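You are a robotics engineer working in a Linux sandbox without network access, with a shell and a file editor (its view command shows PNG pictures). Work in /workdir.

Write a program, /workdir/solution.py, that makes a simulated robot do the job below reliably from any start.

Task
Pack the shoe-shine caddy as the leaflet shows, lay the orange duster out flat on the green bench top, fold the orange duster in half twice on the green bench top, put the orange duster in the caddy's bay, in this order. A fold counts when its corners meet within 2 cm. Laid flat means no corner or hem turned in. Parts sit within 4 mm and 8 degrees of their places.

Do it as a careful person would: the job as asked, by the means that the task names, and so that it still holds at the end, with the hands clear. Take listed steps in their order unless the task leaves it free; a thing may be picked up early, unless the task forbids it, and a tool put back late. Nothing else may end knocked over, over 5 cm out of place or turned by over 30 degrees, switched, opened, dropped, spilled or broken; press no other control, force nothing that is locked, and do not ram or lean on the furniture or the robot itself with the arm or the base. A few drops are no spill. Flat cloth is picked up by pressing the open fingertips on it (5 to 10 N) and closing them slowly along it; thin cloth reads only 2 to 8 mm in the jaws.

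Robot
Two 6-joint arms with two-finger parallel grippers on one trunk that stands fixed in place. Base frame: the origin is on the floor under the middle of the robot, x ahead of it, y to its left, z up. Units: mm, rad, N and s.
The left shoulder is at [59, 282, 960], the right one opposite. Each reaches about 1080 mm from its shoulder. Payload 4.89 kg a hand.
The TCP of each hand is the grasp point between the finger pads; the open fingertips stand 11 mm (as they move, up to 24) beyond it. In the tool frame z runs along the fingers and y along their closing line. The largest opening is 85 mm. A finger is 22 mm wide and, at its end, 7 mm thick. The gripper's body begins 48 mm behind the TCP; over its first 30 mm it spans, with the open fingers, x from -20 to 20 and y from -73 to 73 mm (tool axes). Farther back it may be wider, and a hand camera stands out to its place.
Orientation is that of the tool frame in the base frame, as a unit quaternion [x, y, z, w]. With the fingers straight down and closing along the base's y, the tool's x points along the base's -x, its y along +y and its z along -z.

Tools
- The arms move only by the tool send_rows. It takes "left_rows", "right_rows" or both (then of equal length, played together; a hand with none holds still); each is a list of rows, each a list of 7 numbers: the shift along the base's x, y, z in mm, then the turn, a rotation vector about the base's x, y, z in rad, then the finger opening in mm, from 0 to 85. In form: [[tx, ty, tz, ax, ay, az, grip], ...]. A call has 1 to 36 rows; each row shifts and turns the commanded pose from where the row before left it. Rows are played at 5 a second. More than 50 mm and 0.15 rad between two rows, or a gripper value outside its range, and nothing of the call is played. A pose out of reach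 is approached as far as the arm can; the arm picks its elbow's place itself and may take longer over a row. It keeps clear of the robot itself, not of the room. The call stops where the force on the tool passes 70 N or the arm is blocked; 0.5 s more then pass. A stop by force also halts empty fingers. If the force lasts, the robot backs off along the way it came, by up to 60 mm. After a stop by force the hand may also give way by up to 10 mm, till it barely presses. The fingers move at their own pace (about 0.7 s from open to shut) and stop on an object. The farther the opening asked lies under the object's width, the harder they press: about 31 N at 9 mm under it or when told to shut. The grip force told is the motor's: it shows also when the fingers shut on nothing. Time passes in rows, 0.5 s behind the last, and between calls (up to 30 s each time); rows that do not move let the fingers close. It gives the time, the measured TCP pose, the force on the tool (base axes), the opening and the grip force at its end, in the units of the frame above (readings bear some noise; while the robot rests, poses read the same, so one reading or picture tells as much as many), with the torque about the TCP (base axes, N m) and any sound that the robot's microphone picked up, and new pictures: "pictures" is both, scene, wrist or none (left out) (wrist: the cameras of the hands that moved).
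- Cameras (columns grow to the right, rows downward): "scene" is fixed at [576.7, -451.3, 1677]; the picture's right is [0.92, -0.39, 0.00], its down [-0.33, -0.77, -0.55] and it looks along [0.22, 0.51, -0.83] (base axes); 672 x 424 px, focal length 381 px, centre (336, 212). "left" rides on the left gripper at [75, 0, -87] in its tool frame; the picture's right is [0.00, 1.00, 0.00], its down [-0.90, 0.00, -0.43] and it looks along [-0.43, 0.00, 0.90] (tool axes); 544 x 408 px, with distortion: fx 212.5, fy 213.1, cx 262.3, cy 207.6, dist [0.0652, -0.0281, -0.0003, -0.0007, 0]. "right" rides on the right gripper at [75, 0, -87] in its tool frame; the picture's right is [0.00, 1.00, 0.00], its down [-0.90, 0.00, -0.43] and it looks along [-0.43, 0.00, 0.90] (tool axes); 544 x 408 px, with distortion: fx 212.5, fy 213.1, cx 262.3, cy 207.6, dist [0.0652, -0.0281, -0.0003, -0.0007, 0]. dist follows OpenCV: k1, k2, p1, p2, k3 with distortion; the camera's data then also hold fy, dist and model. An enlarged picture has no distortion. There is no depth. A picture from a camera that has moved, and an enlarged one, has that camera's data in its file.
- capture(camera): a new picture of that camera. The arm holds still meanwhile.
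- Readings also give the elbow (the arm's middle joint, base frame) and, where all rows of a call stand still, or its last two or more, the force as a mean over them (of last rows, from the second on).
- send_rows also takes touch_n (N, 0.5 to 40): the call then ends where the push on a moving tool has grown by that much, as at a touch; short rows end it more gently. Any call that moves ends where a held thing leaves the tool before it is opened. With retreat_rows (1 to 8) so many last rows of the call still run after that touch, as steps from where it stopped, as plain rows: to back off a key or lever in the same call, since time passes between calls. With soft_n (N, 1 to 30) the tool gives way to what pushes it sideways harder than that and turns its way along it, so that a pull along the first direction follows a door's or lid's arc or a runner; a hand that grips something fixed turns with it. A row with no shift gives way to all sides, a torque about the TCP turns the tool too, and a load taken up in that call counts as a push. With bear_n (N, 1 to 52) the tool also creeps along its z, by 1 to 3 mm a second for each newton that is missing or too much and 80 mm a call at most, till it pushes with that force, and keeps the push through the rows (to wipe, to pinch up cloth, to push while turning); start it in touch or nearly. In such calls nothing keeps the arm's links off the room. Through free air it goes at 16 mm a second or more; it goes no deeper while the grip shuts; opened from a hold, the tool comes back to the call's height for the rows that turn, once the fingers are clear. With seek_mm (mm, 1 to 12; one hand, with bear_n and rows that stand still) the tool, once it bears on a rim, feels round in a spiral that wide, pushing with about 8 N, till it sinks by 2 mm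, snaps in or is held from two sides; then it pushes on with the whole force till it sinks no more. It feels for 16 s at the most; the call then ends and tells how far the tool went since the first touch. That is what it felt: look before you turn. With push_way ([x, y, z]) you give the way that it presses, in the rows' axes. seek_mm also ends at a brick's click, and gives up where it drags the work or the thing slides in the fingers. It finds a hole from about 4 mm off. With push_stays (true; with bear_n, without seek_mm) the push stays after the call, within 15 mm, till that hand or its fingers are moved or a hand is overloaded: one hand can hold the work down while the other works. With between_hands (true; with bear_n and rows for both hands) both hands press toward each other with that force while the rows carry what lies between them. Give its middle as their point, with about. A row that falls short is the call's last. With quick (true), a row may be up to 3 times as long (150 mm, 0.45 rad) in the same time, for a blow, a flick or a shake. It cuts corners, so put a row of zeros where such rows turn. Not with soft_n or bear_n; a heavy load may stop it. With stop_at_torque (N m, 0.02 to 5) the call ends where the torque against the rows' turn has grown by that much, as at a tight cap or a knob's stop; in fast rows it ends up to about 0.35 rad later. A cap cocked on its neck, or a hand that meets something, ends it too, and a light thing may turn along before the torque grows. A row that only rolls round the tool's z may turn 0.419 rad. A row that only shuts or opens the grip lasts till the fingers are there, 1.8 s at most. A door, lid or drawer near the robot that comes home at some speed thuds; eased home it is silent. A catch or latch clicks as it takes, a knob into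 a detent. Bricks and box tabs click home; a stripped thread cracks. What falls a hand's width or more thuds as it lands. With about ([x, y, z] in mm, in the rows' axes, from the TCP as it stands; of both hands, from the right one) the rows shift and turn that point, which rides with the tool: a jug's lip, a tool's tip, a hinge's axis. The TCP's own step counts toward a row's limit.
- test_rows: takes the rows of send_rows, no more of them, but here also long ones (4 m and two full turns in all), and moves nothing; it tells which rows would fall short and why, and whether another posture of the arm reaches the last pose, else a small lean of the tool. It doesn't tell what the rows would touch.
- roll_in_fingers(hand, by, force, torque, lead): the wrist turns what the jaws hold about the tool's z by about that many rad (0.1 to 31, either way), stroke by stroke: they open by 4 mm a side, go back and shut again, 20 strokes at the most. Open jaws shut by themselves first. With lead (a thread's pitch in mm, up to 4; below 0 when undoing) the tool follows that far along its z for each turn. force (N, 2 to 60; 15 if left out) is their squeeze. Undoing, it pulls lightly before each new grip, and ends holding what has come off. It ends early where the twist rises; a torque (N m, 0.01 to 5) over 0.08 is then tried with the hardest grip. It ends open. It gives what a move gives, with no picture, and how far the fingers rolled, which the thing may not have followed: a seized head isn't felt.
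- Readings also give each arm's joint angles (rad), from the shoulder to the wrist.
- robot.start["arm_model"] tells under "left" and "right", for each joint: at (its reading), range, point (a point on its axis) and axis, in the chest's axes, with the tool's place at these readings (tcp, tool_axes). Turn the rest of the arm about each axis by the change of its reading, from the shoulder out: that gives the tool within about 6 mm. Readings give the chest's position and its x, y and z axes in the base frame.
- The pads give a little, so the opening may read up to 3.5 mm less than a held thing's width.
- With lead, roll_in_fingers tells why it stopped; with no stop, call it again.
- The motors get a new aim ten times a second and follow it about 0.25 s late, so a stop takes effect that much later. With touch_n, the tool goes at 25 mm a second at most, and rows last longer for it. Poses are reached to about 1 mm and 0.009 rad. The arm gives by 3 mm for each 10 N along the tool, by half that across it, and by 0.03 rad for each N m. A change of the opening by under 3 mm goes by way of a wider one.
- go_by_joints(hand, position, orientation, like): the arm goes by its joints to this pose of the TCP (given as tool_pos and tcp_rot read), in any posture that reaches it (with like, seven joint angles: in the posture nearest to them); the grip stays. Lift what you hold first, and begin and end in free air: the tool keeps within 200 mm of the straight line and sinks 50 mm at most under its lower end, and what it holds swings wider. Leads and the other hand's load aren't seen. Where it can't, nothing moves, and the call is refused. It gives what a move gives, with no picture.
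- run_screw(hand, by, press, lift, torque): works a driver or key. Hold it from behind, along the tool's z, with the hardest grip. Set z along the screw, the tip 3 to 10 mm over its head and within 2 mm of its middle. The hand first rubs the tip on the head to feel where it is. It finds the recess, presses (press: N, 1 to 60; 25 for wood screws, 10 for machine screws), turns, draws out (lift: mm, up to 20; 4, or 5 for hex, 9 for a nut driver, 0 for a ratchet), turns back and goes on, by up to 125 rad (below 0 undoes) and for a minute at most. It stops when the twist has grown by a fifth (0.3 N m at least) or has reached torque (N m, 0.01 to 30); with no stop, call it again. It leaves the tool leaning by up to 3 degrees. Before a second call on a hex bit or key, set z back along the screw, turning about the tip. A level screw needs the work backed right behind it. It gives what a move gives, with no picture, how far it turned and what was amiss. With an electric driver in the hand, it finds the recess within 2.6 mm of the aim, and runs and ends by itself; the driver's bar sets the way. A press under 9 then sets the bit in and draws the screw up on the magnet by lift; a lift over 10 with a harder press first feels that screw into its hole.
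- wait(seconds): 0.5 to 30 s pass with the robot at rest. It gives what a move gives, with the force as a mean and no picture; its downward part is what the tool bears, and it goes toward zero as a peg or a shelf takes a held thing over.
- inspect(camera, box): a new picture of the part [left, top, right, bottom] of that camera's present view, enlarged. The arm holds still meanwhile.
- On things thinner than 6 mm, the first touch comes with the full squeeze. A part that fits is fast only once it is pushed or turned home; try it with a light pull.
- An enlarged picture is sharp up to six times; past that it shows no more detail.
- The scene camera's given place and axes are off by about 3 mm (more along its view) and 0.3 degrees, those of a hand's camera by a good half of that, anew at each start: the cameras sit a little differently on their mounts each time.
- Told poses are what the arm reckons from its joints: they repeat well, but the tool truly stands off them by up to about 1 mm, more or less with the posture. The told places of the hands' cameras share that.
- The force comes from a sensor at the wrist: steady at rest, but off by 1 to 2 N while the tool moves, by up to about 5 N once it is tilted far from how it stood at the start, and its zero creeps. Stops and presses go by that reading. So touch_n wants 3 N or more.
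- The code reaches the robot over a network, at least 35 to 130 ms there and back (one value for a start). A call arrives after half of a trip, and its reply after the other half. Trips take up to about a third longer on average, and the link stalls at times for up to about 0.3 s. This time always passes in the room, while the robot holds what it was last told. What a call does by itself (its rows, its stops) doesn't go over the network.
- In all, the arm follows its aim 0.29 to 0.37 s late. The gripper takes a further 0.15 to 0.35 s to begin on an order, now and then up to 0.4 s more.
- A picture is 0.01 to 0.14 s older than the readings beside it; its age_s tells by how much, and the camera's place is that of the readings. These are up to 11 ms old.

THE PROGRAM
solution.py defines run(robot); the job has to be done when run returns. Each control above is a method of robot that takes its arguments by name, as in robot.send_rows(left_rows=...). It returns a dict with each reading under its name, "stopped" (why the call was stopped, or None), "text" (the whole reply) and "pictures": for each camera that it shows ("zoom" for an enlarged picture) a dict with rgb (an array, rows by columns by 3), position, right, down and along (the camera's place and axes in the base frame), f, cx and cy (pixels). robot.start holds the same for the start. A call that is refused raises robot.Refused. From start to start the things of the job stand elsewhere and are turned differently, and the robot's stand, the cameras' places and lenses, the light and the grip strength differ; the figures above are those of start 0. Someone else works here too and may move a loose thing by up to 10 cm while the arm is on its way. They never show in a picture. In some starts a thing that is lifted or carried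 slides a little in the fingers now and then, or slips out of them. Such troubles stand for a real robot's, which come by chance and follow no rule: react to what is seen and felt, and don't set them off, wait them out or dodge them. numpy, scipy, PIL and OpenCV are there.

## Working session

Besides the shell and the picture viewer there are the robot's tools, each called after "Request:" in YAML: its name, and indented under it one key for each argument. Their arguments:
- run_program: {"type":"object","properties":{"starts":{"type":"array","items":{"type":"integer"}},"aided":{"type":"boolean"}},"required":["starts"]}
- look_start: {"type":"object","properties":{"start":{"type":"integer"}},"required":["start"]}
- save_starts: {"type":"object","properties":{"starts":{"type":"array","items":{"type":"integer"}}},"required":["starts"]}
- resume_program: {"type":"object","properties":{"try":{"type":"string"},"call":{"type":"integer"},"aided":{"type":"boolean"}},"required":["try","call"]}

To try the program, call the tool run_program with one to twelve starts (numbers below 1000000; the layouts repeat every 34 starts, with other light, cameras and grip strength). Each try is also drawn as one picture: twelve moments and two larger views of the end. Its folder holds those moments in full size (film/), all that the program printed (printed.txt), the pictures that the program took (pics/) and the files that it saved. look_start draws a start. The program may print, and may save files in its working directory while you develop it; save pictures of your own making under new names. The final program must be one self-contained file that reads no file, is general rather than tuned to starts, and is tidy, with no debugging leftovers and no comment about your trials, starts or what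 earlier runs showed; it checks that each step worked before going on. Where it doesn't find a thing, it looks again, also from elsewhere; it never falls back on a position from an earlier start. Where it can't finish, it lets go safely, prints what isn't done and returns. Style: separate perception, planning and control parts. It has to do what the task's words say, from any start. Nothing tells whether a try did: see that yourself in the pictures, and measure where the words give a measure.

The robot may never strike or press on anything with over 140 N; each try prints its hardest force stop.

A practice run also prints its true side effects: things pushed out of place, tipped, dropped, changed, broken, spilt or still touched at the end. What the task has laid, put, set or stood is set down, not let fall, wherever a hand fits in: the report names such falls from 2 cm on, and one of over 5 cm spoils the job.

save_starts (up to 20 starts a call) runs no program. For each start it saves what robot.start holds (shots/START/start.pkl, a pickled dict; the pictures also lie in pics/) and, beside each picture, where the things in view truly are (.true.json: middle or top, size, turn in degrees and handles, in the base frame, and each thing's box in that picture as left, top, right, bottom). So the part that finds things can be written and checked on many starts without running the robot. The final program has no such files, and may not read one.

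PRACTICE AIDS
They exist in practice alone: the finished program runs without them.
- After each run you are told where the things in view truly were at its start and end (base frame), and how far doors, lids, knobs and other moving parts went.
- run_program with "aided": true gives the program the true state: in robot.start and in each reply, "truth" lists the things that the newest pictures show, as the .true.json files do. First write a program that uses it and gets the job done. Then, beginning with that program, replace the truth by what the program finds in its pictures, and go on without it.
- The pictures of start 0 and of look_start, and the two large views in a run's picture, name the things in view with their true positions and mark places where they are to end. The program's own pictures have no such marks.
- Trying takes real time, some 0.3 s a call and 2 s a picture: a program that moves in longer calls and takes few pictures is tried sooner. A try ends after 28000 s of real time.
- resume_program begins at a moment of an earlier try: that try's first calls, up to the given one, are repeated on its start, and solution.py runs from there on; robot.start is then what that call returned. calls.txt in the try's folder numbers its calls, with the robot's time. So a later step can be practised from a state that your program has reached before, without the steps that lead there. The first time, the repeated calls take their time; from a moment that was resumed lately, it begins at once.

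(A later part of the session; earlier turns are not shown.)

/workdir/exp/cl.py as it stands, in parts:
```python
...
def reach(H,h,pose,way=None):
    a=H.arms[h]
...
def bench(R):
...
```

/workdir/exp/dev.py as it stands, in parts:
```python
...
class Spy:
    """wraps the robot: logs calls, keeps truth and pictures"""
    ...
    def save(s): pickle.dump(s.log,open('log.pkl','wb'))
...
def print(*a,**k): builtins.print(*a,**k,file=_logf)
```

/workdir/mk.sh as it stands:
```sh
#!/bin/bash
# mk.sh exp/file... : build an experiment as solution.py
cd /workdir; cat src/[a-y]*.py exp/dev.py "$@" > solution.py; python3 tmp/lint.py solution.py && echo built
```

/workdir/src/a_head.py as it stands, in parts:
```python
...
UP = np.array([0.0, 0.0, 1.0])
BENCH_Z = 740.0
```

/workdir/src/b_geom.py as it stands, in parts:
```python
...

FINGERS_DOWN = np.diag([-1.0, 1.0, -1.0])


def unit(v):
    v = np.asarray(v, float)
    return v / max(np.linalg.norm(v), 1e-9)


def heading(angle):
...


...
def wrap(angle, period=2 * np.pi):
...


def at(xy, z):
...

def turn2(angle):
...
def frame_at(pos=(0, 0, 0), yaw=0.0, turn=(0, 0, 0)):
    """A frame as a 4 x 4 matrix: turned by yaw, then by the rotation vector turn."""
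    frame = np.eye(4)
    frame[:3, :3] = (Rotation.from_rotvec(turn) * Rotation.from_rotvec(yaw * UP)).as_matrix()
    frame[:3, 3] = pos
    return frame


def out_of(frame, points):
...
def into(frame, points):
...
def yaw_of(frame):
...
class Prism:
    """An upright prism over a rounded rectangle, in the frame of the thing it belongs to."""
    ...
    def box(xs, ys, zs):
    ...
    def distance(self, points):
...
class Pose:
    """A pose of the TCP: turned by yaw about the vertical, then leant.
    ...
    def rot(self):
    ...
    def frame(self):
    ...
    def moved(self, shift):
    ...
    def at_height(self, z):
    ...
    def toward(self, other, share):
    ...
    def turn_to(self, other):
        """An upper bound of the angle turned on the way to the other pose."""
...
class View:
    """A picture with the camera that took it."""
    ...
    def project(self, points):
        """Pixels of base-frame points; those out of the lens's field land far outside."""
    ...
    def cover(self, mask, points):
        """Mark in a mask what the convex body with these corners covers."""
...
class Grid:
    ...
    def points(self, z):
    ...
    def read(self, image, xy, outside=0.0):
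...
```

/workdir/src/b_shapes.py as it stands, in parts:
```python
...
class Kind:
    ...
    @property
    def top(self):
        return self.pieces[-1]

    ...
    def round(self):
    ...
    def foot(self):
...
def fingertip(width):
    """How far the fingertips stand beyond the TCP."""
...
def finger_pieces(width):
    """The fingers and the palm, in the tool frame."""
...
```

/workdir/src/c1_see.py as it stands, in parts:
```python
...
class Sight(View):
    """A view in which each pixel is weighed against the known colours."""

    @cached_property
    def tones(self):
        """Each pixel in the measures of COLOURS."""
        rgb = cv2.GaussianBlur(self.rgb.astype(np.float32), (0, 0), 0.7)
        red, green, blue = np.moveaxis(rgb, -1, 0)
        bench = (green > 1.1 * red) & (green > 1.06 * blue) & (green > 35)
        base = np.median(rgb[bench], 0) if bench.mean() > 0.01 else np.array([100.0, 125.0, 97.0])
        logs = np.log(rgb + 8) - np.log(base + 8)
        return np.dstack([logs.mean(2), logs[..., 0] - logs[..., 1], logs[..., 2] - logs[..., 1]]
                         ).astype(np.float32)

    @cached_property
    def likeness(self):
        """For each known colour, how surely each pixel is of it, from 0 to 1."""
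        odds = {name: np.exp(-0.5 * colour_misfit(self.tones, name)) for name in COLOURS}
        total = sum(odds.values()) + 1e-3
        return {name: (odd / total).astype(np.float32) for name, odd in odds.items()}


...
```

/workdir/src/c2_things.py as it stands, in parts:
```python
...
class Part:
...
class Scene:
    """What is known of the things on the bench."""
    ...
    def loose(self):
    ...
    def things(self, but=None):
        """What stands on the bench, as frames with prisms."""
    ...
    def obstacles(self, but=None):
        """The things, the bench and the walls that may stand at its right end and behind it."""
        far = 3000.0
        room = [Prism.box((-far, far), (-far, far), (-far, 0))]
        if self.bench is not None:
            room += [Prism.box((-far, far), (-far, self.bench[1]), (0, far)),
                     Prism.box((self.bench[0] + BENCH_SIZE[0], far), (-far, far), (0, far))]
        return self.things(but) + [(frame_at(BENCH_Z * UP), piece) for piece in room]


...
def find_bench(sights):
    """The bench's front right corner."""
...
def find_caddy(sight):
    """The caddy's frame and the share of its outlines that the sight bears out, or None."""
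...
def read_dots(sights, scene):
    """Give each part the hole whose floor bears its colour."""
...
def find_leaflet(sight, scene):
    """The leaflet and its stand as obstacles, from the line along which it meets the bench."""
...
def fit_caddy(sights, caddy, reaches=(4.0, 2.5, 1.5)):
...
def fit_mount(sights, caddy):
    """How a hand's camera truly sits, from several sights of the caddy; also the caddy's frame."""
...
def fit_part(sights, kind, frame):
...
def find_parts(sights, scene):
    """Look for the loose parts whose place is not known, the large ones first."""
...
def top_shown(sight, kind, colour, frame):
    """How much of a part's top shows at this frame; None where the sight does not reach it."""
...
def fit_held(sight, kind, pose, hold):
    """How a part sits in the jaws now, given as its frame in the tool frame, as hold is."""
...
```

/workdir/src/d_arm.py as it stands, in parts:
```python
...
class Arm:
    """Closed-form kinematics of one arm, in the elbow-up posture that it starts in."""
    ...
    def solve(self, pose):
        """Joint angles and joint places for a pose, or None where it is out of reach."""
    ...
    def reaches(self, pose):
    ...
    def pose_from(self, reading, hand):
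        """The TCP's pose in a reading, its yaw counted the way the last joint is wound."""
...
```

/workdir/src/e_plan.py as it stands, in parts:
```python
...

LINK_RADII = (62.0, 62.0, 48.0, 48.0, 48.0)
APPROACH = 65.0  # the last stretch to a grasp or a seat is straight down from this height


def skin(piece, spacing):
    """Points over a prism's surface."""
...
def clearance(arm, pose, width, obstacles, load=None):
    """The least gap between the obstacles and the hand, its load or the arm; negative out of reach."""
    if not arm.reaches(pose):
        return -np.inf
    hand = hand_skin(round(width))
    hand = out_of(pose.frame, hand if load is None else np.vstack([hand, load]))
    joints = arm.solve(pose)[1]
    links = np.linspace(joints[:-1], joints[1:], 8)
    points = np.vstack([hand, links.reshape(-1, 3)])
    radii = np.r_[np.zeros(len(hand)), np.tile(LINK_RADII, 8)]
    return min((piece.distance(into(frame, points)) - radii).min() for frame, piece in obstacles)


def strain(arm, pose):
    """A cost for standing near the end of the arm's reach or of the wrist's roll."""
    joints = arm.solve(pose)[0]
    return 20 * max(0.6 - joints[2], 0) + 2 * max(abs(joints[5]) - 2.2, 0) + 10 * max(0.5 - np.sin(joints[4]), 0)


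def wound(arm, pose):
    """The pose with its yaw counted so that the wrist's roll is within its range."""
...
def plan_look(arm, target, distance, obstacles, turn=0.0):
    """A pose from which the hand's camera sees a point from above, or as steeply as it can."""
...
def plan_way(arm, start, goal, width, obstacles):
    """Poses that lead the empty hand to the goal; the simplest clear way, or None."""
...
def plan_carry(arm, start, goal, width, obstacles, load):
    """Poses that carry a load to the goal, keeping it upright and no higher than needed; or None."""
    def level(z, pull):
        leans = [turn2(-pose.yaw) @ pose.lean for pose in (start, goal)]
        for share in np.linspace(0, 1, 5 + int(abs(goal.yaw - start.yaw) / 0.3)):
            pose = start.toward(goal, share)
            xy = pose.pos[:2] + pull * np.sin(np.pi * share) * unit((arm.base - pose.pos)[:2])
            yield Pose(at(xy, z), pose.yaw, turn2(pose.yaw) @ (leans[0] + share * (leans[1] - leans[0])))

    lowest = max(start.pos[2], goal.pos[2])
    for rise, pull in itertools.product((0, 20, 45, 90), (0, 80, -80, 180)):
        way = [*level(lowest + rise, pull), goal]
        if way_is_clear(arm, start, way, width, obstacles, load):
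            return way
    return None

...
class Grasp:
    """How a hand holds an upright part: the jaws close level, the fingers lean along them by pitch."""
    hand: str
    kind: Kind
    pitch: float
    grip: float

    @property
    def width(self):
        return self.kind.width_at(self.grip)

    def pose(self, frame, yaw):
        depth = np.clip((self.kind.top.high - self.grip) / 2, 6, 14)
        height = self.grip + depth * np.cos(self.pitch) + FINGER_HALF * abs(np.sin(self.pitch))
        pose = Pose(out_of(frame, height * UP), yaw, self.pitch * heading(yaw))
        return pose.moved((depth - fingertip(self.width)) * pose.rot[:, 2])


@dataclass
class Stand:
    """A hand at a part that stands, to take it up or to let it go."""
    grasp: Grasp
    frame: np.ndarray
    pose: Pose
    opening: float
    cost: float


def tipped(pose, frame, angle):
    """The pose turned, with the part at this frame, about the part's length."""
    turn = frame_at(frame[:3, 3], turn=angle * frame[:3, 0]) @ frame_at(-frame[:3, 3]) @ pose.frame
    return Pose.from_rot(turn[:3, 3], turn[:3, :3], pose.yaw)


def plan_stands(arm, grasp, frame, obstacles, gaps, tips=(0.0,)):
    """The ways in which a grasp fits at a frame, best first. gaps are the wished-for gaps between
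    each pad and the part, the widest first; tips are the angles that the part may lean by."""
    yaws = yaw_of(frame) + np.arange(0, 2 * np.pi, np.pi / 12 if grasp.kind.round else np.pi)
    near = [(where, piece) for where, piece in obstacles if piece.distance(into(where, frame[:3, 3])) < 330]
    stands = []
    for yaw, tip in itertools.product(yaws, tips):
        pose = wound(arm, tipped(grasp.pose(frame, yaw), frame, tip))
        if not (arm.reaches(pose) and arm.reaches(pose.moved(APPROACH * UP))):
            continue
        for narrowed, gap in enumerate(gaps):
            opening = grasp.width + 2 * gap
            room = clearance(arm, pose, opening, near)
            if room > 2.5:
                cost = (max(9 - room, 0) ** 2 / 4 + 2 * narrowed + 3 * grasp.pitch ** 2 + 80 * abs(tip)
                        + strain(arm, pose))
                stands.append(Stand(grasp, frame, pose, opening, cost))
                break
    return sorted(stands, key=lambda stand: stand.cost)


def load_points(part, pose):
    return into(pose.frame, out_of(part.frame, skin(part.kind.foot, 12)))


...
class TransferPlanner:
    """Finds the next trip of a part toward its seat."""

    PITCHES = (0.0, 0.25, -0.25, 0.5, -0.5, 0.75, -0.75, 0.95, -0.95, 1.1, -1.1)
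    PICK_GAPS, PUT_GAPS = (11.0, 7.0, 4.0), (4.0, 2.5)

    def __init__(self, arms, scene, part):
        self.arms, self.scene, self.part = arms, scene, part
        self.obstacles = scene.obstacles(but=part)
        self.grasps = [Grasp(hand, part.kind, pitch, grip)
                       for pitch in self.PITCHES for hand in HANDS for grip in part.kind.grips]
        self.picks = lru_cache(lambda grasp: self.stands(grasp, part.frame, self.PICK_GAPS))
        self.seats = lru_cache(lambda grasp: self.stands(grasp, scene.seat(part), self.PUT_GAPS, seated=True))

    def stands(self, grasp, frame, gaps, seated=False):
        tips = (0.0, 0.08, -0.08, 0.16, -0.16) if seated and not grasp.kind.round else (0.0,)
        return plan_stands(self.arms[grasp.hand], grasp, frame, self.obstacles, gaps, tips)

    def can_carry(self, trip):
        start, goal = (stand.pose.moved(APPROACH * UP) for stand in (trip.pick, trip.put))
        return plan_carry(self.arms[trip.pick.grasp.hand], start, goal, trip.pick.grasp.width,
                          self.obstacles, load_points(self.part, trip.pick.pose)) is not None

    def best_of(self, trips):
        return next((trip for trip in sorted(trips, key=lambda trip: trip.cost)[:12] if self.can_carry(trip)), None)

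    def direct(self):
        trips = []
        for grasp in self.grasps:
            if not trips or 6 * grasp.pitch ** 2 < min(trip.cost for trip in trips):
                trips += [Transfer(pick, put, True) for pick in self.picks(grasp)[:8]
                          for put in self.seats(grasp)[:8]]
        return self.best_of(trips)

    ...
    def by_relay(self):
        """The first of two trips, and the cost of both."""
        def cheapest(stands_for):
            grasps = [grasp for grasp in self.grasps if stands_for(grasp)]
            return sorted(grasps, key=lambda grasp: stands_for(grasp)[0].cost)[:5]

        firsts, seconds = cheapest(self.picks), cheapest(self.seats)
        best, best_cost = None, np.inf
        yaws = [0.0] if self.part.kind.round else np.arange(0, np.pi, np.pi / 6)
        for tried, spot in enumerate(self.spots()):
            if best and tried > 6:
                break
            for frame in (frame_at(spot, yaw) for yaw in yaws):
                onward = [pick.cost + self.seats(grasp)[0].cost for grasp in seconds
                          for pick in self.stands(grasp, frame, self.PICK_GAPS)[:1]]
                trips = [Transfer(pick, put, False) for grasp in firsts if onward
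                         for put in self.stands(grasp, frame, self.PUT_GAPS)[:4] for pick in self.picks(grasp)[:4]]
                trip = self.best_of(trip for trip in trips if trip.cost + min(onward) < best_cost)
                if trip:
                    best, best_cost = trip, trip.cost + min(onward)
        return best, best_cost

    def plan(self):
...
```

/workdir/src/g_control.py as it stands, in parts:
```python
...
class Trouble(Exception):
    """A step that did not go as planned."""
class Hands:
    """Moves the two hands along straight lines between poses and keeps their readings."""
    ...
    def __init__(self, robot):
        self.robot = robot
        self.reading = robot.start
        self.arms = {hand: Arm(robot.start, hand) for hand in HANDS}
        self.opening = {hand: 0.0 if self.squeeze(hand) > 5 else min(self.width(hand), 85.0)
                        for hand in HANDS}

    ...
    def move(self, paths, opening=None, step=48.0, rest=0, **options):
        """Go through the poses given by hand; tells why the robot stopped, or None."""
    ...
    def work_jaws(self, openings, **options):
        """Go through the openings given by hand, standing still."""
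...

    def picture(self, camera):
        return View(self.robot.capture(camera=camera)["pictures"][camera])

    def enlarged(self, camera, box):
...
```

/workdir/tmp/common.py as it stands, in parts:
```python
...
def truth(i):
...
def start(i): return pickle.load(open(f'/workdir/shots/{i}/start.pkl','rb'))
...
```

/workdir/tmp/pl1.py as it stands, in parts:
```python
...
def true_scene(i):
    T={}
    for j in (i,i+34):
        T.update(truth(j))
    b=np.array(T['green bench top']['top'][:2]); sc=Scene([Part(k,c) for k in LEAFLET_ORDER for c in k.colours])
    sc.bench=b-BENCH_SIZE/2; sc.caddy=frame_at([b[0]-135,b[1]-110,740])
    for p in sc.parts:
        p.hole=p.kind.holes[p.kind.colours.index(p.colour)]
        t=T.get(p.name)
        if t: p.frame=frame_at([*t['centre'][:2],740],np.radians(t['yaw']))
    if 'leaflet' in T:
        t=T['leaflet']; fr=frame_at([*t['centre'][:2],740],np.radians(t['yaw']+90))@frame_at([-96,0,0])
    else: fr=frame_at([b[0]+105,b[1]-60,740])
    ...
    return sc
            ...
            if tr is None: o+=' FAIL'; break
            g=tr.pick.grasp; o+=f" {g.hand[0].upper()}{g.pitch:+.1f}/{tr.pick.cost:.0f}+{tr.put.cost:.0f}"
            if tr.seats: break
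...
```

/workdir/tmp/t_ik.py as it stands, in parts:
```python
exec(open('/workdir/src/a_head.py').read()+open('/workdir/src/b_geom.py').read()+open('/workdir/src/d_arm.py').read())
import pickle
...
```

```bash
cd /workdir && python3 - <<'EOF'
s=open('src/e_plan.py').read()
s=s.replace('''LINK_RADII = (62.0, 62.0, 48.0, 48.0, 48.0)
APPROACH = 65.0  # the last stretch to a grasp or a seat is straight down from this height
''','''LINK_RADII = (62.0, 48.0, 48.0, 48.0)
''')
s=s.replace('''    joints = arm.solve(pose)[1]
    links''','''    joints = arm.solve(pose)[1][1:]
    links''')
s=s.replace('''def strain(arm, pose):''','''def parked_pose(arm):
    return Pose(at(arm.base[:2] + (330, 60 * arm.side), 1120), 0.0)


def robot_obstacles(arm):
    """The trunk, and the other arm where it is parked."""
    other_side = sorted(-arm.side * np.array([290, 700]))
    return [(np.eye(4), Prism.box((-200, 130), (-480, 480), (0, 960))),
            (np.eye(4), Prism.box((-200, 500), other_side, (1060, 1700)))]


def hover(arm, pose):
    """The pose from which the hand goes straight down to this one, or None."""
    return next((above for above in (pose.moved(rise * UP) for rise in (65, 45, 30)) if arm.reaches(above)), None)


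def strain(arm, pose):''')
s=s.replace('''    def level(z, pull):
        leans = [turn2(-pose.yaw) @ pose.lean for pose in (start, goal)]
        for share in np.linspace(0, 1, 5 + int(abs(goal.yaw - start.yaw) / 0.3)):
            pose = start.toward(goal, share)
            xy = pose.pos[:2] + pull * np.sin(np.pi * share) * unit((arm.base - pose.pos)[:2])
            yield Pose(at(xy, z), pose.yaw, turn2(pose.yaw) @ (leans[0] + share * (leans[1] - leans[0])))

    lowest = max(start.pos[2], goal.pos[2])
    for rise, pull in itertools.product((0, 20, 45, 90), (0, 80, -80, 180)):
        way = [*level(lowest + rise, pull), goal]
''','''    def level(z, pull):
        leans = [turn2(-pose.yaw) @ pose.lean for pose in (start, goal)]
        for share in np.linspace(0, 1, 5 + int(abs(goal.yaw - start.yaw) / 0.3)):
            pose = start.toward(goal, share)
            xy = pose.pos[:2] + pull * np.sin(np.pi * share) * unit((arm.base - pose.pos)[:2])
            pose = Pose(at(xy, z), pose.yaw, turn2(pose.yaw) @ (leans[0] + share * (leans[1] - leans[0])))
            if 0 < share < 1 or arm.reaches(pose):
                yield pose

    lowest = max(start.pos[2], goal.pos[2])
    for rise, pull in itertools.product((0, 20, 45, 90), (0, 80, -80, 180)):
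        way = [*level(lowest + rise, pull), goal]
''')
s=s.replace('''    pitch: float
    grip: float
''','''    pitch: float
    grip: float
    shift: float = 0.0  # from the part's middle, along the hand's heading
''')
s=s.replace('''        pose = Pose(out_of(frame, height * UP), yaw, self.pitch * heading(yaw))
''','''        pose = Pose(frame[:3, 3] + at(self.shift * heading(yaw), height), yaw, self.pitch * heading(yaw))
''')
s=s.replace('''    opening: float
    cost: float
''','''    opening: float
    tip: float
    cost: float
''')
s=s.replace('''    """The pose turned, with the part at this frame, about the part's length."""
    turn = frame_at(frame[:3, 3], turn=angle * frame[:3, 0]) @ frame_at(-frame[:3, 3]) @ pose.frame
''','''    """The pose turned, with the brush at this frame, about that long edge of its foot that stays down."""
    edge = out_of(frame, (0, -np.sign(angle) * BRUSH.foot.half_width, 0))
    turn = frame_at(edge, turn=angle * frame[:3, 0]) @ frame_at(-edge) @ pose.frame
''')
s=s.replace("if not (arm.reaches(pose) and arm.reaches(pose.moved(APPROACH * UP))):","if not (arm.reaches(pose) and hover(arm, pose)):")
s=s.replace('''+ 3 * grasp.pitch ** 2 + 80 * abs(tip)
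                        + strain(arm, pose))
                stands.append(Stand(grasp, frame, pose, opening, cost))''','''+ 3 * grasp.pitch ** 2 + 120 * abs(tip)
                        + abs(grasp.shift) / 15 + (grasp.hand == "left") + strain(arm, pose))
                stands.append(Stand(grasp, frame, pose, opening, tip, cost))''')
s=s.replace('''        self.obstacles = scene.obstacles(but=part)
        self.grasps = [Grasp(hand, part.kind, pitch, grip)
                       for pitch in self.PITCHES for hand in HANDS for grip in part.kind.grips]
''','''        self.obstacles = {hand: scene.obstacles(but=part) + robot_obstacles(arms[hand]) for hand in HANDS}
        shifts = (0.0,) if part.kind.round else (0.0, 30.0)
        self.grasps = [Grasp(hand, part.kind, pitch, grip, -shift * np.sign(pitch)) for pitch in self.PITCHES
                       for hand in HANDS for grip in part.kind.grips for shift in shifts]
''')
s=s.replace('''        tips = (0.0, 0.08, -0.08, 0.16, -0.16) if seated and not grasp.kind.round else (0.0,)
        return plan_stands(self.arms[grasp.hand], grasp, frame, self.obstacles, gaps, tips)''','''        tips = np.arange(0, 0.31, 0.025) if seated and not grasp.kind.round else (0.0,)
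        return plan_stands(self.arms[grasp.hand], grasp, frame, self.obstacles[grasp.hand], gaps, tips)''')
s=s.replace('''        start, goal = (stand.pose.moved(APPROACH * UP) for stand in (trip.pick, trip.put))
        return plan_carry(self.arms[trip.pick.grasp.hand], start, goal, trip.pick.grasp.width,
                          self.obstacles, load_points(self.part, trip.pick.pose)) is not None
''','''        grasp = trip.pick.grasp
        arm = self.arms[grasp.hand]
        return plan_carry(arm, hover(arm, trip.pick.pose), hover(arm, trip.put.pose), grasp.width,
                          self.obstacles[grasp.hand], load_points(trip.pick.hold, grasp.kind)) is not None
''')
s=s.replace('''def load_points(part, pose):
    return into(pose.frame, out_of(part.frame, skin(part.kind.foot, 12)))
''','''def load_points(hold, kind):
    return out_of(hold, skin(kind.foot, 12))
''')
s=s.replace('''    tip: float
    cost: float
''','''    tip: float
    cost: float

    @property
    def hold(self):
        """The part's frame in the tool frame."""
        yaw = 0.3
        return np.linalg.inv(self.grasp.pose(np.eye(4), yaw).frame) @ frame_at(yaw=yaw)
''').replace('''        yaw = 0.3
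        return np.linalg.inv(self.grasp.pose(np.eye(4), yaw).frame) @ frame_at(yaw=yaw)
''','''        return np.linalg.inv(self.grasp.pose(np.eye(4), 0.0).frame)
''')
s=s.replace('''    tip: float
    cost: float

    @property
    def hold(self):
        """The part's frame in the tool frame."""
        return np.linalg.inv(self.grasp.pose(np.eye(4), 0.0).frame)
''','''    tip: float
    cost: float
''').replace('''        return pose.moved((depth - fingertip(self.width)) * pose.rot[:, 2])
''','''        return pose.moved((depth - fingertip(self.width)) * pose.rot[:, 2])

    @property
    def hold(self):
        """The part's frame in the tool frame."""
        return np.linalg.inv(self.pose(np.eye(4), 0.0).frame)
''').replace("trip.pick.hold","grasp.hold")
s=s.replace("PITCHES = (0.0, 0.25, -0.25, 0.5, -0.5, 0.75, -0.75, 0.95, -0.95, 1.1, -1.1)","PITCHES = (0.0, 0.25, -0.25, 0.45, -0.45, 0.62, -0.62, 0.8, -0.8, 1.0, -1.0)")
open('src/e_plan.py','w').write(s)
s=open('src/c2_things.py').read()
s=s.replace("(-far, self.bench[1]), (0, far))","(-far, self.bench[1] - 120), (0, far))")
open('src/c2_things.py','w').write(s)
EOF
cd tmp; sed -i 's/o+=f" {g.hand\[0\].upper()}{g.pitch:+.1f}\/{tr.pick.cost:.0f}+{tr.put.cost:.0f}"/o+=f" {g.hand[0].upper()}{g.pitch:+.1f}\/{tr.pick.cost:.0f}+{tr.put.cost:.0f}"+(f" tip{tr.put.tip:.2f}" if tr.put.tip else "")/' pl1.py
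(timeout 550 python3 pl1.py 0 2 13 15 12 9 & timeout 550 python3 pl1.py 11 8 18 5 14; wait)
```

```text
11 [980   0] 416s blaush FAIL | broush FAIL | blupot FAIL | redpot FAIL | blaber FAIL | brober FAIL | creber FAIL | blatin FAIL | brotin FAIL | cretin FAIL
0 [980 200] 441s blaush FAIL | broush FAIL | blupot FAIL | redpot FAIL | blaber FAIL | brober FAIL | creber FAIL | blatin FAIL | brotin FAIL | cretin FAIL
```

```bash
cd /workdir/tmp && python3 - <<'EOF'
exec(open('pl1.py').read().split("if __name__")[0])
s=start(0); arms={h:Arm(s,h) for h in HANDS}
for h,a in arms.items():
    print(h,a.side,a.base)
    for yaw in (-2,0,2):
        p=Pose(np.array([600,a.base[1]+100,900.]),yaw); print(yaw,a.solve(p)[0], wound(a,p).yaw)
    print(a.solve(p)[1])
EOF
```

```text
left -1.0 [ 60.1 420.1 959.9]
-2 [-0.43  0.27  1.92  2.19  1.57 -2.43] -2.0
0 [-0.43  0.27  1.92  2.19  1.57 -0.43] 1.1102230246251565e-16
2 [-0.43  0.27  1.92  2.19  1.57  1.57] 2.0
[[ 115.89  298.32  959.9 ]
 [ 218.88  345.5  1369.49]
 [ 163.08  467.28 1369.49]
 [ 453.29  600.23 1142.03]
 [ 509.09  478.45 1142.03]
 [ 600.    520.1  1142.03]]
right 1.0 [  60.1 -419.9  959.9]
-2 [-0.06  0.27  1.92  2.19  1.57  1.94] -2.0
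0 [-0.06  0.27  1.92  2.19  1.57 -0.06] 1.1102230246251565e-16
2 [-0.06  0.27  1.92  2.19  1.57 -2.06] 2.0
[[  68.6  -286.13  959.9 ]
 [ 181.55 -293.31 1369.5 ]
 [ 173.05 -427.08 1369.5 ]
 [ 491.7  -447.33 1142.09]
 [ 500.2  -313.56 1142.09]
 [ 600.   -319.9  1142.09]]
```

```bash
cd /workdir && python3 - <<'EOF'
s=open('src/e_plan.py').read()
s=s.replace("(330, 60 * arm.side)","(330, -60 * arm.side)").replace("sorted(-arm.side * np.array([290, 700]))","sorted(arm.side * np.array([290, 700]))")
s=s.replace('''    """The least gap between the obstacles and the hand, its load or the arm; negative out of reach."""''','''    """The least gap, up to 40 mm, between the obstacles and the hand, its load or the arm."""''')
s=s.replace('''    return min((piece.distance(into(frame, points)) - radii).min() for frame, piece in obstacles)
''','''    gap = 40.0
    for frame, piece in obstacles:
        low = points[:, 2] - radii < frame[2, 3] + piece.high + gap
        if low.any():
            gap = min(gap, (piece.distance(into(frame, points[low])) - radii[low]).min())
    return gap
''')
s=s.replace('''            if best and tried > 6:''','''            if tried > (5 if best else 15):''')
s=s.replace('''        firsts, seconds = cheapest(self.picks), cheapest(self.seats)
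        best, best_cost = None, np.inf
''','''        firsts, seconds = cheapest(self.picks), cheapest(self.seats)
        best, best_cost = None, np.inf
        if not (firsts and seconds):
            return best, best_cost
''')
s=s.replace('''    def best_of(self, trips):
        return next((trip for trip in sorted(trips, key=lambda trip: trip.cost)[:12] if self.can_carry(trip)), None)
''','''    def best_of(self, trips, tries):
        return next(filter(self.can_carry, sorted(trips, key=lambda trip: trip.cost)[:tries]), None)
''').replace("return self.best_of(trips)","return self.best_of(trips, 20)").replace("trip = self.best_of(trip for trip in trips if trip.cost + min(onward) < best_cost)","trip = self.best_of([trip for trip in trips if trip.cost + min(onward) < best_cost - 0.5], 3)")
open('src/e_plan.py','w').write(s)
s=open('src/b_geom.py').read()
s=s.replace('''    @property
    def rot(self):
        leant = Rotation.from_rotvec([self.lean[1], -self.lean[0], 0.0])
        return (leant * Rotation.from_rotvec(self.yaw * UP)).as_matrix() @ FINGERS_DOWN

    @property
    def frame(self):
        return np.block([[self.rot, self.pos[:, None]], [np.zeros(3), 1.0]])
''','''    @cached_property
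    def frame(self):
        return frame_at(self.pos, self.yaw, (self.lean[1], -self.lean[0], 0.0)) @ FINGERS_DOWN

    @property
    def rot(self):
        return self.frame[:3, :3]
''').replace("np.diag([-1.0, 1.0, -1.0])","np.diag([-1.0, 1.0, -1.0, 1.0])")
s=s.replace('''    frame[:3, :3] = (Rotation.from_rotvec(turn) * Rotation.from_rotvec(yaw * UP)).as_matrix()
''','''    frame[:2, :2] = turn2(yaw)
    frame[:3, :3] = cv2.Rodrigues(np.array(turn, float))[0] @ frame[:3, :3]
''').replace('''    @property
    def core(self):''','''    @cached_property
    def core(self):''')
open('src/b_geom.py','w').write(s)
EOF
cd tmp; (timeout 400 python3 pl1.py 0 2 13 15 12 9 & timeout 400 python3 pl1.py 11 8 18 5 14; wait)
```

```text
11 [980   0] 4s blaush FAIL | broush FAIL | blupot R+0.5/1+1 | redpot R+0.2/0+0 | blaber R-0.5/1+1 | brober R+0.2/0+0 | creber R-0.2/0+0 | blatin R+0.2/0+5 | brotin R+0.0/0+5 | cretin R+0.0/0+5
0 [980 200] 5s blaush FAIL | broush FAIL | blupot L+0.2/1+1 | redpot R+0.5/1+1 | blaber L+0.2/1+2 | brober R+0.6/1+2 | creber R+0.6/1+1 | blatin R+0.6/1+7 | brotin R+0.6/1+7 | cretin R+0.2/0+5
8 [930 200] 6s blaush L-0.8/10+11 | broush R+0.0/0+0 L+0.6/4+15 | blupot L+0.0/1+1 | redpot R+0.2/0+0 | blaber L+0.0/1+1 | brober R+0.5/1+1 | creber R-0.5/1+1 | blatin R+0.5/1+6 | brotin R+0.6/3+7 | cretin R+0.0/0+5
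2 [930 100] 5s blaush L+0.6/7+14 | broush R+0.8/2+11 | blupot R+0.5/1+1 | redpot R+0.2/0+0 | blaber R-0.5/1+1 | brober R-0.2/0+1 | creber R-0.2/0+0 | blatin R+0.2/0+5 | brotin R+0.0/0+5 | cretin R+0.5/2+6
18 [930 100] 5s blaush R+0.2/0+0 L+0.8/3+13 | broush R-0.6/1+12 | blupot R+0.5/1+1 | redpot R+0.2/1+0 | blaber R-0.5/1+1 | brober R-0.2/0+1 | creber R-0.2/0+0 | blatin R+0.2/0+5 | brotin R+0.0/0+5 | cretin R+0.2/0+5
13 [930 150] 5s blaush L+0.6/2+11 | broush R+0.8/7+14 | blupot R+0.6/1+1 | redpot R+0.2/0+0 | blaber R+0.5/1+1 | brober R-0.5/1+1 | creber R+0.2/0+0 | blatin R+0.5/1+6 | brotin R+0.2/0+5 | cretin R+0.0/0+5
5 [880  50] 4s blaush R+0.5/3+7 | broush R+0.0/0+6 | blupot R+0.2/0+0 | redpot R+0.0/0+0 | blaber R+0.0/0+0 | brober R+0.0/0+0 | creber R+0.0/0+0 | blatin R+0.0/0+5 | brotin R+0.0/0+5 | cretin R+0.0/0+5
15 [930  50] 6s blaush R+0.2/0+0 R-1.0/3+14 | broush R+0.6/1+9 | blupot R+0.2/0+0 | redpot R+0.0/0+0 | blaber R+0.2/0+0 | brober R+0.2/0+0 | creber R+0.2/0+0 | blatin R+0.0/0+5 | brotin R+0.0/0+5 | cretin R+0.0/0+5
14 [880 100] 5s blaush R+0.8/2+7 | broush R+0.2/0+5 | blupot R+0.2/0+0 | redpot R+0.0/0+0 | blaber R-0.2/0+0 | brober R-0.2/0+0 | creber R+0.0/0+0 | blatin R+0.0/0+5 | brotin R+0.0/0+5 | cretin R+0.0/0+5
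12 [580 150] 7s blaush R+0.0/0+4 | broush R+0.0/0+4 | blupot R+0.0/0+0 | redpot R+0.0/0+0 | blaber R+0.0/0+0 | brober R+0.0/0+0 | creber R+0.0/0+0 | blatin R-0.2/0+5 | brotin R+0.0/0+5 | cretin R+0.0/0+5
9 [630 100] 7s blaush R+0.0/0+4 | broush R+0.0/0+4 | blupot R+0.0/0+0 | redpot R-0.2/0+0 | blaber R+0.0/0+0 | brober R+0.0/0+0 | creber R+0.0/0+0 | blatin R+0.0/0+5 | brotin R+0.0/0+5 | cretin R+0.0/0+5
```

```bash
cd /workdir && python3 - <<'EOF'
s=open('src/e_plan.py').read()
s=s.replace("tips = np.arange(0, 0.31, 0.025) if","tips = np.arange(-12, 13) * 0.025 if")
s=s.replace('''    stands = []
    for yaw, tip''','''    tall = [(where, piece) for where, piece in near if where[2, 3] + piece.high > frame[2, 3] + grasp.grip - 1]
    stands = []
    for yaw, tip''')
s=s.replace('''            room = clearance(arm, pose, opening, near)
            if room > 2.5:
''','''            if clearance(arm, pose, opening, near) > 2.2:
                room = clearance(arm, pose, opening, tall)
''')
open('src/e_plan.py','w').write(s)
s=open('src/g_control.py').read()
s=s.replace('''        self.opening = {hand: 0.0''','''        self.mounts = {}
        self.opening = {hand: 0.0''')
s=s[:s.index('    def picture(self')]+'''    def sight(self, hand, box=None):
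        """What a hand's camera shows, all of it or a box enlarged."""
        if box is None:
            picture = self.robot.capture(camera=hand)["pictures"][hand]
        else:
            picture = self.robot.inspect(camera=hand, box=[int(v) for v in box])["pictures"]["zoom"]
        sight = Sight(picture, self.mounts.get(hand, np.eye(4)))
        for piece in finger_pieces(self.width(hand)):
            sight.cover(sight.hidden, out_of(self.pose(hand).frame, piece.corners))
        return sight

    def close_up(self, hand, points):
        """An enlarged sight that takes in these points."""
        lens = self.robot.start["pictures"][hand]
        start = self.arms[hand].pose_from(self.robot.start, hand)
        view = View(lens)
        pixels = view.project(out_of(start.frame, into(self.pose(hand).frame, points)))
        low, high = np.clip([pixels.min(0), pixels.max(0)], 0, view.size)
        size = view.size * np.clip(((high - low) / view.size).max(), 0.2, 1.0)
        corner = np.clip((low + high - size) / 2, 0, view.size - size)
        return self.sight(hand, [*corner, *(corner + size)])
'''
open('src/g_control.py','w').write(s)
EOF
cat > src/h_work.py <<'EOF'


class Workplace:
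    """Leads the hands round the things on the bench and keeps the scene up to date."""

    FREE_OF_FINGERS = (100, 0, 425, 243)

    def __init__(self, robot):
        self.hands = Hands(robot)
        self.arms = self.hands.arms
        self.scene = Scene([Part(kind, colour) for kind in LEAFLET_ORDER for colour in kind.colours])

    def obstacles(self, hand, but=None):
        return self.scene.obstacles(but) + robot_obstacles(self.arms[hand])

    def follow(self, paths, **options):
        """Go through poses in free air."""
        stop = self.hands.move(paths, **options)
        if stop or any(np.linalg.norm(self.hands.pose(hand).pos - way[-1].pos) > 8 for hand, way in paths.items()):
            raise Trouble(stop or "a hand fell short of its goal")

    def lead(self, hand, goal, opening, obstacles):
        arm, start = self.arms[hand], self.hands.pose(hand)
        if np.linalg.norm(start.pos - goal.pos) < 3 and start.turn_to(goal) < 0.03:
            return
        way = plan_way(arm, start, goal, max(opening, self.hands.width(hand)), obstacles)
        if way is None:
            raise Trouble(f"no clear way for the {hand} hand")
        self.follow({hand: way}, opening={hand: opening}, rest=1)

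    def park(self, hand):
        self.lead(hand, parked_pose(self.arms[hand]), 85.0, self.scene.obstacles())

    def travel(self, hand, goal, opening=85.0):
        """Take an empty hand to a pose, the other one out of its way."""
        self.park(other(hand))
        self.lead(hand, goal, opening, self.obstacles(hand))

    def rise(self, hand, by):
        """Draw a hand straight up, and toward its shoulder where it could not reach otherwise."""
        arm, pose = self.arms[hand], self.hands.pose(hand)
        inward = at(unit((arm.base - pose.pos)[:2]), 0)
        ways = [[pose.moved(30 * UP), pose.moved(by * UP + back * inward)] for back in (0, 15, -15, 40)]
        self.hands.move({hand: next((way for way in ways if arm.reaches(way[-1])), ways[0][:1])}, step=25)

    def go_to_look(self, hand, target, distance, turn=0.0):
        """Bring a hand's camera over a point; tells whether the arm can do that."""
        arm = self.arms[hand]
        pose = plan_look(arm, at(target, BENCH_Z), distance, self.obstacles(hand), turn)
        if pose is not None:
            self.travel(hand, wound(arm, pose))
        return pose is not None

    def look(self, hand, target, distance, turn=0.0):
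        """Sights from over a point: one, or none where the arm can't get there."""
        return [self.hands.sight(hand, self.FREE_OF_FINGERS)] if self.go_to_look(hand, target, distance, turn) else []

    def nearer_hand(self, xy):
        return min(HANDS, key=lambda hand: np.linalg.norm(self.arms[hand].base[:2] - xy[:2]) + 120 * (hand == "left"))

    def get_bearings(self):
        """Find the caddy, the bench and the leaflet from high above."""
        scene, sights = self.scene, []
        targets = [(520, -100), (720, -150), (420, -200), (600, 100), (650, -400), (850, 0)]
        while targets and scene.caddy is None:
            if self.go_to_look("right", targets.pop(0), 560, turn=-0.4):
                sights.append(self.hands.sight("right"))
                caddy, found = find_caddy(sights[-1]) or (None, 0.0)
                if found > 0.6:
                    scene.caddy = caddy
        if scene.caddy is None:
            raise Trouble("the caddy is not to be seen")
        for spot in ((-190, -300, 0), (100, -60, 0)):
            if self.go_to_look("right", out_of(scene.caddy, spot), 520, turn=-0.3):
                sights.append(self.hands.sight("right"))
        scene.bench = find_bench(sights)
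        scene.leaflet = next(filter(None, (find_leaflet(sight, scene) for sight in reversed(sights))), [])

    def calibrate(self, hand):
        """Learn how a hand's camera sits by looking at the caddy from several sides."""
        if hand in self.hands.mounts:
            return
        target = out_of(self.scene.caddy, (60, 0, 0))
        for _ in range(2):
            sights = [sight for distance, turn in ((260, -1.9), (400, 0.0), (260, 1.4))
                      for sight in self.look(hand, target, distance, turn)]
            mount, caddy, found = fit_mount(sights, self.scene.caddy)
            if len(sights) > 1 and found > 0.6:
                self.hands.mounts[hand], self.scene.caddy = mount, caddy
                return
            self.refind_caddy(hand)
        raise Trouble(f"the {hand} camera can't make out the caddy")

    def refind_caddy(self, hand):
        for distance, turn in ((480, 0.0), (560, 0.8)):
            if self.go_to_look(hand, out_of(self.scene.caddy, (-60, 0, 0)), distance, turn):
                caddy, found = find_caddy(self.hands.sight(hand)) or (None, 0.0)
                if found > 0.5:
                    self.scene.caddy = caddy
                    return
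        raise Trouble("the caddy is lost from sight")

    def check_parts(self, sight):
        """Forget the places of loose parts that the sight shows not to be there."""
        for part in self.scene.loose:
            shown = None if part.frame is None else top_shown(sight, part.kind, part.colour, part.frame)
            if shown is not None and shown < 0.55:
                part.frame = None

    def survey(self):
        """Search the bench for the loose parts whose place is not known, beside the caddy first."""
        scene, sights = self.scene, []
        rounds = [[(-110, -260), (-110, -430), (70, -430), (220, -370), (90, -240)],
                  [(0, -330), (-100, 0), (120, 0), (300, -250), (-100, 260), (150, 260)]]
        for spots in rounds:
            for spot in spots:
                target = out_of(scene.caddy, at(spot, 0))
                hand = "right" if spot[1] <= 0 else "left"
                self.calibrate(hand)
                sights += self.look(hand, target, 400)
            for sight in sights:
                self.check_parts(sight)
            find_parts(sights, scene)
            if all(part.frame is not None for part in scene.loose):
                return
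EOF
cat > src/i_pack.py <<'EOF'


# ======================================================================================
# The job: packing the caddy
# ======================================================================================

class Packer:
    """Seats the parts in the leaflet's order."""

    TRIES = 7

    def __init__(self, place):
        self.place, self.hands, self.scene = place, place.hands, place.scene

    def pack(self):
        place, scene = self.place, self.scene
        read_dots(place.look("right", out_of(scene.caddy, (100, 0, 0)), 330), scene)
        for kind in LEAFLET_ORDER:
            for part in [part for part in scene.parts if part.kind is kind]:
                self.pack_part(part)

    def pack_part(self, part):
        for _ in range(self.TRIES):
            try:
                self.make_trip(part)
            except Trouble as trouble:
                print(f"{part.name}: {trouble}; looking again")
                self.let_go()
            if part.packed:
                return
        raise Trouble(f"the {part.name} is not in its place")

    def let_go(self):
        for hand in HANDS:
            if self.hands.pose(hand).pos[2] < BENCH_Z + 140:
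                self.place.rise(hand, 90)

    def locate(self, part):
        """Make sure where the part and its neighbours stand."""
        if part.frame is not None:
            hand = self.place.nearer_hand(part.frame[:2, 3])
            self.place.calibrate(hand)
            for sight in self.place.look(hand, part.frame[:2, 3], 340):
                self.place.check_parts(sight)
        if any(loose.frame is None for loose in self.scene.loose):
            self.place.survey()
        if part.frame is None:
            raise Trouble("not to be seen")

    def make_trip(self, part):
        self.locate(part)
        trip = TransferPlanner(self.place.arms, self.scene, part).plan()
        if trip is None:
            raise Trouble("no way to move it")
        self.place.calibrate(trip.pick.grasp.hand)
        self.take(part, trip.pick)
        self.carry(part, trip)
        if trip.seats:
            self.seat(part, trip.put)
        else:
            self.set_down(part, trip.put)

    def take(self, part, stand):
        hands, hand, kind = self.hands, stand.grasp.hand, part.kind
        arm = self.place.arms[hand]
        self.place.travel(hand, hover(arm, stand.pose), stand.opening)
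        sight = hands.close_up(hand, out_of(part.frame, kind.foot.corners * 1.3))
        frame, found = fit_part([sight], kind, part.frame)
        note("pick", part, frame, found, stand)
        if (top_shown(sight, kind, part.colour, frame) or 0) < 0.55 or found < 0.35:
            part.frame = None
            raise Trouble("it is not where it was")
        part.frame = frame
        pose = stand.grasp.pose(frame, stand.pose.yaw + wrap(yaw_of(frame) - yaw_of(stand.frame)))
        self.place.follow({hand: [pose.at_height(hands.pose(hand).pos[2] - 10)]})
        if hands.move({hand: [pose]}, step=8, touch_n=6):
            raise Trouble("the fingers met something on the way down")
        self.settle(hand, pose)
        hands.work_jaws({hand: [0, 0]})
        note("gripped", part, hand)
        if not -4.5 < hands.width(hand) - stand.grasp.width < 2.0:
            hands.work_jaws({hand: [stand.opening] * 2})
            part.frame = None
            raise Trouble("the jaws did not close on it")

    def settle(self, hand, pose):
        for _ in range(2):
            if np.linalg.norm(self.hands.pose(hand).pos - pose.pos) > 0.35:
                self.hands.move({hand: [pose]}, rest=1)

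    def carry(self, part, trip):
        grasp, hand = trip.pick.grasp, trip.pick.grasp.hand
        arm = self.place.arms[hand]
        start = hover(arm, self.hands.pose(hand)) or self.hands.pose(hand).moved(30 * UP)
        way = plan_carry(arm, start, hover(arm, trip.put.pose), grasp.width,
                         self.place.obstacles(hand, but=part), load_points(grasp.hold, part.kind))
        if way is None:
            self.hands.work_jaws({hand: [trip.pick.opening] * 2})
            raise Trouble("no clear way to carry it")
        part.frame = None
        self.place.follow({hand: [start, *way]}, step=30, rest=1)

    def aim(self, part, stand, frame):
        """The pose that brings the part, as it now sits in the jaws, to a frame."""
        hands, grasp, hand = self.hands, stand.grasp, stand.grasp.hand
        pose = hands.pose(hand)
        sight = hands.close_up(hand, out_of(pose.frame @ grasp.hold, part.kind.foot.corners * 1.3))
        hold, found = fit_held(sight, part.kind, pose, grasp.hold)
        note("held", part, hold, found, stand)
        goal = tipped(grasp.pose(frame, stand.pose.yaw + wrap(yaw_of(frame) - yaw_of(stand.frame))), frame, stand.tip)
        return goal

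    def set_down(self, part, stand):
        hand = stand.grasp.hand
        goal = self.aim(part, stand, stand.frame)
        self.hands.move({hand: [goal.moved(12 * UP)]}, step=20)
        self.hands.move({hand: [goal.moved(-4 * UP)]}, step=3, touch_n=4)
        self.release(stand)
        part.frame = stand.frame

    def release(self, stand):
        hand = stand.grasp.hand
        self.hands.work_jaws({hand: [stand.opening] * 2})
        self.place.rise(hand, 70)

    def seat(self, part, stand):
        hands, hand, scene = self.hands, stand.grasp.hand, self.scene
        sight = hands.sight(hand, (62, 0, 462, 300))
        sight.cover(sight.hidden, out_of(hands.pose(hand).frame @ stand.grasp.hold, part.kind.foot.corners))
        for frame, piece in scene.things():
            if frame is not scene.caddy and piece.rounding:
                sight.cover(sight.hidden, out_of(frame, piece.corners))
        caddy, found = fit_caddy([sight], scene.caddy)
        note("caddy", part, caddy, found)
        if found > 0.5:
            scene.caddy = caddy
        goal = self.aim(part, stand, scene.seat(part))
        if stand.tip:
            goal = goal.moved(4 * UP - np.sign(stand.tip) * 0.5 * scene.seat(part)[:3, 1])
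        above = goal.moved((CADDY_TOP - CADDY_FLOOR + 5) * UP)
        self.place.follow({hand: [above.at_height(hands.pose(hand).pos[2]), above]}, step=20, rest=1)
        self.settle(hand, above)
        stop = hands.move({hand: [goal.moved(-2 * UP * (not stand.tip))]}, step=2, touch_n=5)
        note("down", part, hand, goal, stop)
        if hands.pose(hand).pos[2] - goal.pos[2] > 3:
            hands.work_jaws({hand: [0, 0, 0]}, bear_n=8, seek_mm=4, push_way=[0, 0, -1])
            note("seek", part, hand, goal, None)
        self.release(stand)
        part.packed = True
        note("left", part)
EOF
python3 - <<'EOF'
s=open('/workdir/src/b_geom.py').read()
s=s.replace('''def unit(v):''','''def other(hand):
    return HANDS[1 - HANDS.index(hand)]


def unit(v):''')
open('/workdir/src/b_geom.py','w').write(s)
EOF
cat > exp/pk.py <<'EOF'
np.set_printoptions(precision=1,suppress=True,linewidth=200)
def note(tag,part=None,*a):
    R=SPY; t=R.truth.get(part.name) if part else None; head=f"[{R.n} {R.last['clock']}] {tag} {part.name if part else ''}"
    if tag=='pick':
        fr,found,st=a; g=st.grasp
        print(head,f"{g.hand} pitch {g.pitch} grip {g.grip} yaw {st.pose.yaw:.2f} open {st.opening} found {found:.2f} moved",fr[:2,3]-part.frame[:2,3],'err',fr[:2,3]-t['centre'][:2] if t else None, '' if part.kind.round or not t else f"{np.degrees(wrap(yaw_of(fr)-np.radians(t['yaw']),np.pi)):.1f}")
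    elif tag=='gripped': print(head,R.last[a[0]+'_gripper_width'],R.last[a[0]+'_gripper_force'],R.last[a[0]+'_force'])
    elif tag=='held':
        hold,found,st=a; g=st.grasp; pose=PLACE.hands.pose(g.hand); nom=pose.frame@g.hold; now=pose.frame@hold
        mid=np.array([0,0,part.kind.top.high/2+.25])
        print(head,f'found {found:.2f} yaw {pose.yaw:.2f} tip {st.tip:.2f} foot shift',now[:3,3]-nom[:3,3],f'tilt {np.degrees(np.arccos(min(1,now[:3,2]@nom[:3,2]))):.1f}','true',(t['centre']-out_of(nom,mid),t['tilt']) if t else None)
        R.extra.append((R.n,part.name,pose.frame,g.hold,PLACE.hands.mounts[g.hand],PLACE.hands.width(g.hand),t))
    elif tag=='caddy': print(head,f'found {a[1]:.2f} moved',a[0][:2,3]-PLACE.scene.caddy[:2,3],f'yaw {np.degrees(yaw_of(a[0])):.2f}')
    elif tag in('down','seek'): print(head,PLACE.hands.pose(a[0]).pos-a[1].pos,R.last[a[0]+'_force'],(a[2] or '')[:30])
    else: print(head,*a)
def run(robot):
    global SPY,PLACE
    SPY=R=Spy(robot); PLACE=place=Workplace(R); R.extra=[]; sc=place.scene
    try:
        place.get_bearings(); x0,by=bench(R)
        print('bench err',sc.bench-[x0,by-695],'caddy err',sc.caddy[:2,3]-[x0+220,by-110],'leaflet',[(f[:2,3],round(np.degrees(yaw_of(f)),1),p.half_width) for f,p in sc.leaflet[1:]],R.truth.get('leaflet',{}).get('centre'))
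        place.calibrate('right'); print('mount',place.hands.mounts['right'][:3,3],'caddy err',sc.caddy[:2,3]-[x0+220,by-110])
        Packer(place).pack()
    except Trouble as e: print('GAVE UP',e)
    finally:
        pickle.dump(R.extra,open('extra.pkl','wb')); R.save(); print('real',time.time()-R.t0)
EOF
./mk.sh exp/cl.py exp/pk.py; cd tmp; (timeout 400 python3 pl1.py 0 & timeout 400 python3 pl1.py 11; wait)
```

```text
UNDEFINED self in top
UNDEFINED SPY in note
UNDEFINED PLACE in note
11 [980   0] 7s blaush R-0.6/4+35 tip-0.20 | broush R+0.8/2+24 tip-0.12 | blupot R+0.5/1+1 | redpot R+0.2/0+0 | blaber R-0.5/1+1 | brober R+0.2/0+0 | creber R-0.2/0+0 | blatin R+0.2/0+0 | brotin R+0.2/0+4 | cretin R+0.0/0+4
0 [980 200] 9s blaush R+0.0/0+0 L+0.6/2+26 tip-0.15 | broush FAIL | blupot L+0.2/1+1 | redpot R+0.5/1+1 | blaber L+0.2/1+2 | brober R+0.6/1+2 | creber R+0.6/1+1 | blatin R+0.6/1+1 | brotin R+0.6/1+5 | cretin R+0.2/0+4
```

```bash
cd /workdir && cat tmp/lint.py; python3 - <<'EOF'
s=open('src/e_plan.py').read()
s+='''

def choose_next(arms, scene, parts):
    """Of the parts of one step, that which would be hardest to seat after the others."""
    def cost(part, others_first):
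        copies = {one: replace(one, packed=one.packed or (others_first and one in parts and one is not part))
                  for one in scene.parts}
        planner = TransferPlanner(arms, replace(scene, parts=list(copies.values())), copies[part])
        return min((stand.cost for grasp in planner.grasps for stand in planner.seats(grasp)[:1]), default=1e3)

    return max(parts, key=lambda part: cost(part, True) - cost(part, False)) if len(parts) > 1 else parts[0]
'''
open('src/e_plan.py','w').write(s)
s=open('src/i_pack.py').read()
s=s.replace('''            for part in [part for part in scene.parts if part.kind is kind]:
                self.pack_part(part)
''','''            while parts := [part for part in scene.loose if part.kind is kind]:
                self.pack_part(choose_next(place.arms, scene, parts))
''')
open('src/i_pack.py','w').write(s)
s=open('tmp/pl1.py').read()
s=s.replace("    for p in sc.parts:\n        o=","    while sc.loose:\n        p=choose_next(arms,sc,[q for q in sc.loose if q.kind is sc.loose[0].kind])\n        o=")
open('tmp/pl1.py','w').write(s)
EOF
sed -i '1i SPY=PLACE=None' exp/pk.py; cd tmp;  (timeout 400 python3 pl1.py 0 & timeout 400 python3 pl1.py 11; wait)
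```

```text
import symtable,sys,builtins,ast
src=open(sys.argv[1]).read(); top=symtable.symtable(src,'f','exec')
known={s.get_name() for s in top.get_symbols() if s.is_assigned() or s.is_imported() or s.is_namespace()}|set(dir(builtins))
used=set();bad=0
def walk(t):
    global bad
    for s in t.get_symbols():
        if s.is_referenced() and (s.is_global() or t is top):
            used.add(s.get_name())
            if s.get_name() not in known: print('UNDEFINED',s.get_name(),'in',t.get_name()); bad=1
    for c in t.get_children(): walk(c)
walk(top)
tree=ast.parse(src)
names=[n.name for n in tree.body if isinstance(n,(ast.FunctionDef,ast.ClassDef))]
dup={n for n in names if names.count(n)>1}
if dup: print('DUPLICATE',dup)
if '-u' in sys.argv:
    print('unused',sorted(known-used-set(dir(builtins))-{'run'}))
    attrs={n.attr for n in ast.walk(tree) if isinstance(n,ast.Attribute)}
    print('unused methods',[f.name for c in tree.body if isinstance(c,ast.ClassDef) for f in c.body if isinstance(f,ast.FunctionDef) and f.name not in attrs and not f.name.startswith('__')])
sys.exit(bad)
11 [980   0] 22s blaush R-0.6/4+35 tip-0.20 | broush R+0.8/2+24 tip-0.12 | blupot R+0.5/1+1 | redpot R+0.2/0+0 | brober R+0.2/0+0 | blaber R-0.5/1+1 | creber R-0.2/0+0 | brotin R+0.0/0+0 | blatin R+0.2/0+4 | cretin R+0.0/0+4
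0 [980 200] 24s blaush R+0.0/0+0 L+0.6/2+26 tip-0.15 | broush FAIL | blupot L+0.2/1+1 | redpot R+0.5/1+1 | brober R+0.6/1+1 | blaber L+0.2/1+2 | creber R+0.6/1+1 | brotin R+0.6/1+1 | blatin R+0.6/1+11 | cretin R+0.2/0+4
```

```bash
cd /workdir && sed -i 's/def top(self)/def cap(self)/; s/self\.top\b/self.cap/g; s/kind\.top\b/kind.cap/g; s/DAUBER\.top\b/DAUBER.cap/g' src/*.py exp/pk.py && ./mk.sh exp/cl.py exp/pk.py && cd tmp && python3 - <<'EOF'
exec(open('pl1.py').read().split("if __name__")[0])
sc=true_scene(0); s=start(0); arms={h:Arm(s,h) for h in HANDS}; p=sc.parts[1]
T=TransferPlanner(arms,sc,p); print(p.frame[:3,3],yaw_of(p.frame))
for g in T.grasps:
    if T.seats(g) or T.picks(g): print(g.hand,g.pitch,g.shift,[(round(x.cost),round(x.tip,2),round(x.pose.yaw,1)) for x in T.seats(g)[:2]],[round(x.cost) for x in T.picks(g)])
print(T.spots())
EOF
```

```text
built
[742. -83. 740.] 0.5410520681182421
left 0.0 -0.0 [] [1, 1]
left 0.0 -0.0 [] [1, 1]
right 0.0 -0.0 [] [0, 1]
right 0.0 -0.0 [] [0, 1]
left 0.25 -0.0 [] [1, 1]
left 0.25 -30.0 [] [15]
right 0.25 -0.0 [] [0, 2]
right 0.25 -30.0 [] [14]
left -0.25 0.0 [] [1, 1]
left -0.25 30.0 [] [15]
right -0.25 0.0 [] [0, 2]
right -0.25 30.0 [] [15]
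left 0.45 -0.0 [] [2, 4]
right 0.45 -0.0 [] [1, 2]
left -0.45 0.0 [] [2, 4]
right -0.45 0.0 [] [1, 2]
left -0.62 0.0 [] [2]
right -0.62 0.0 [] [3]
left -0.8 0.0 [] [11]
right -0.8 0.0 [] [11]
[[745. -90. 740.]
 [785. -90. 740.]]
```

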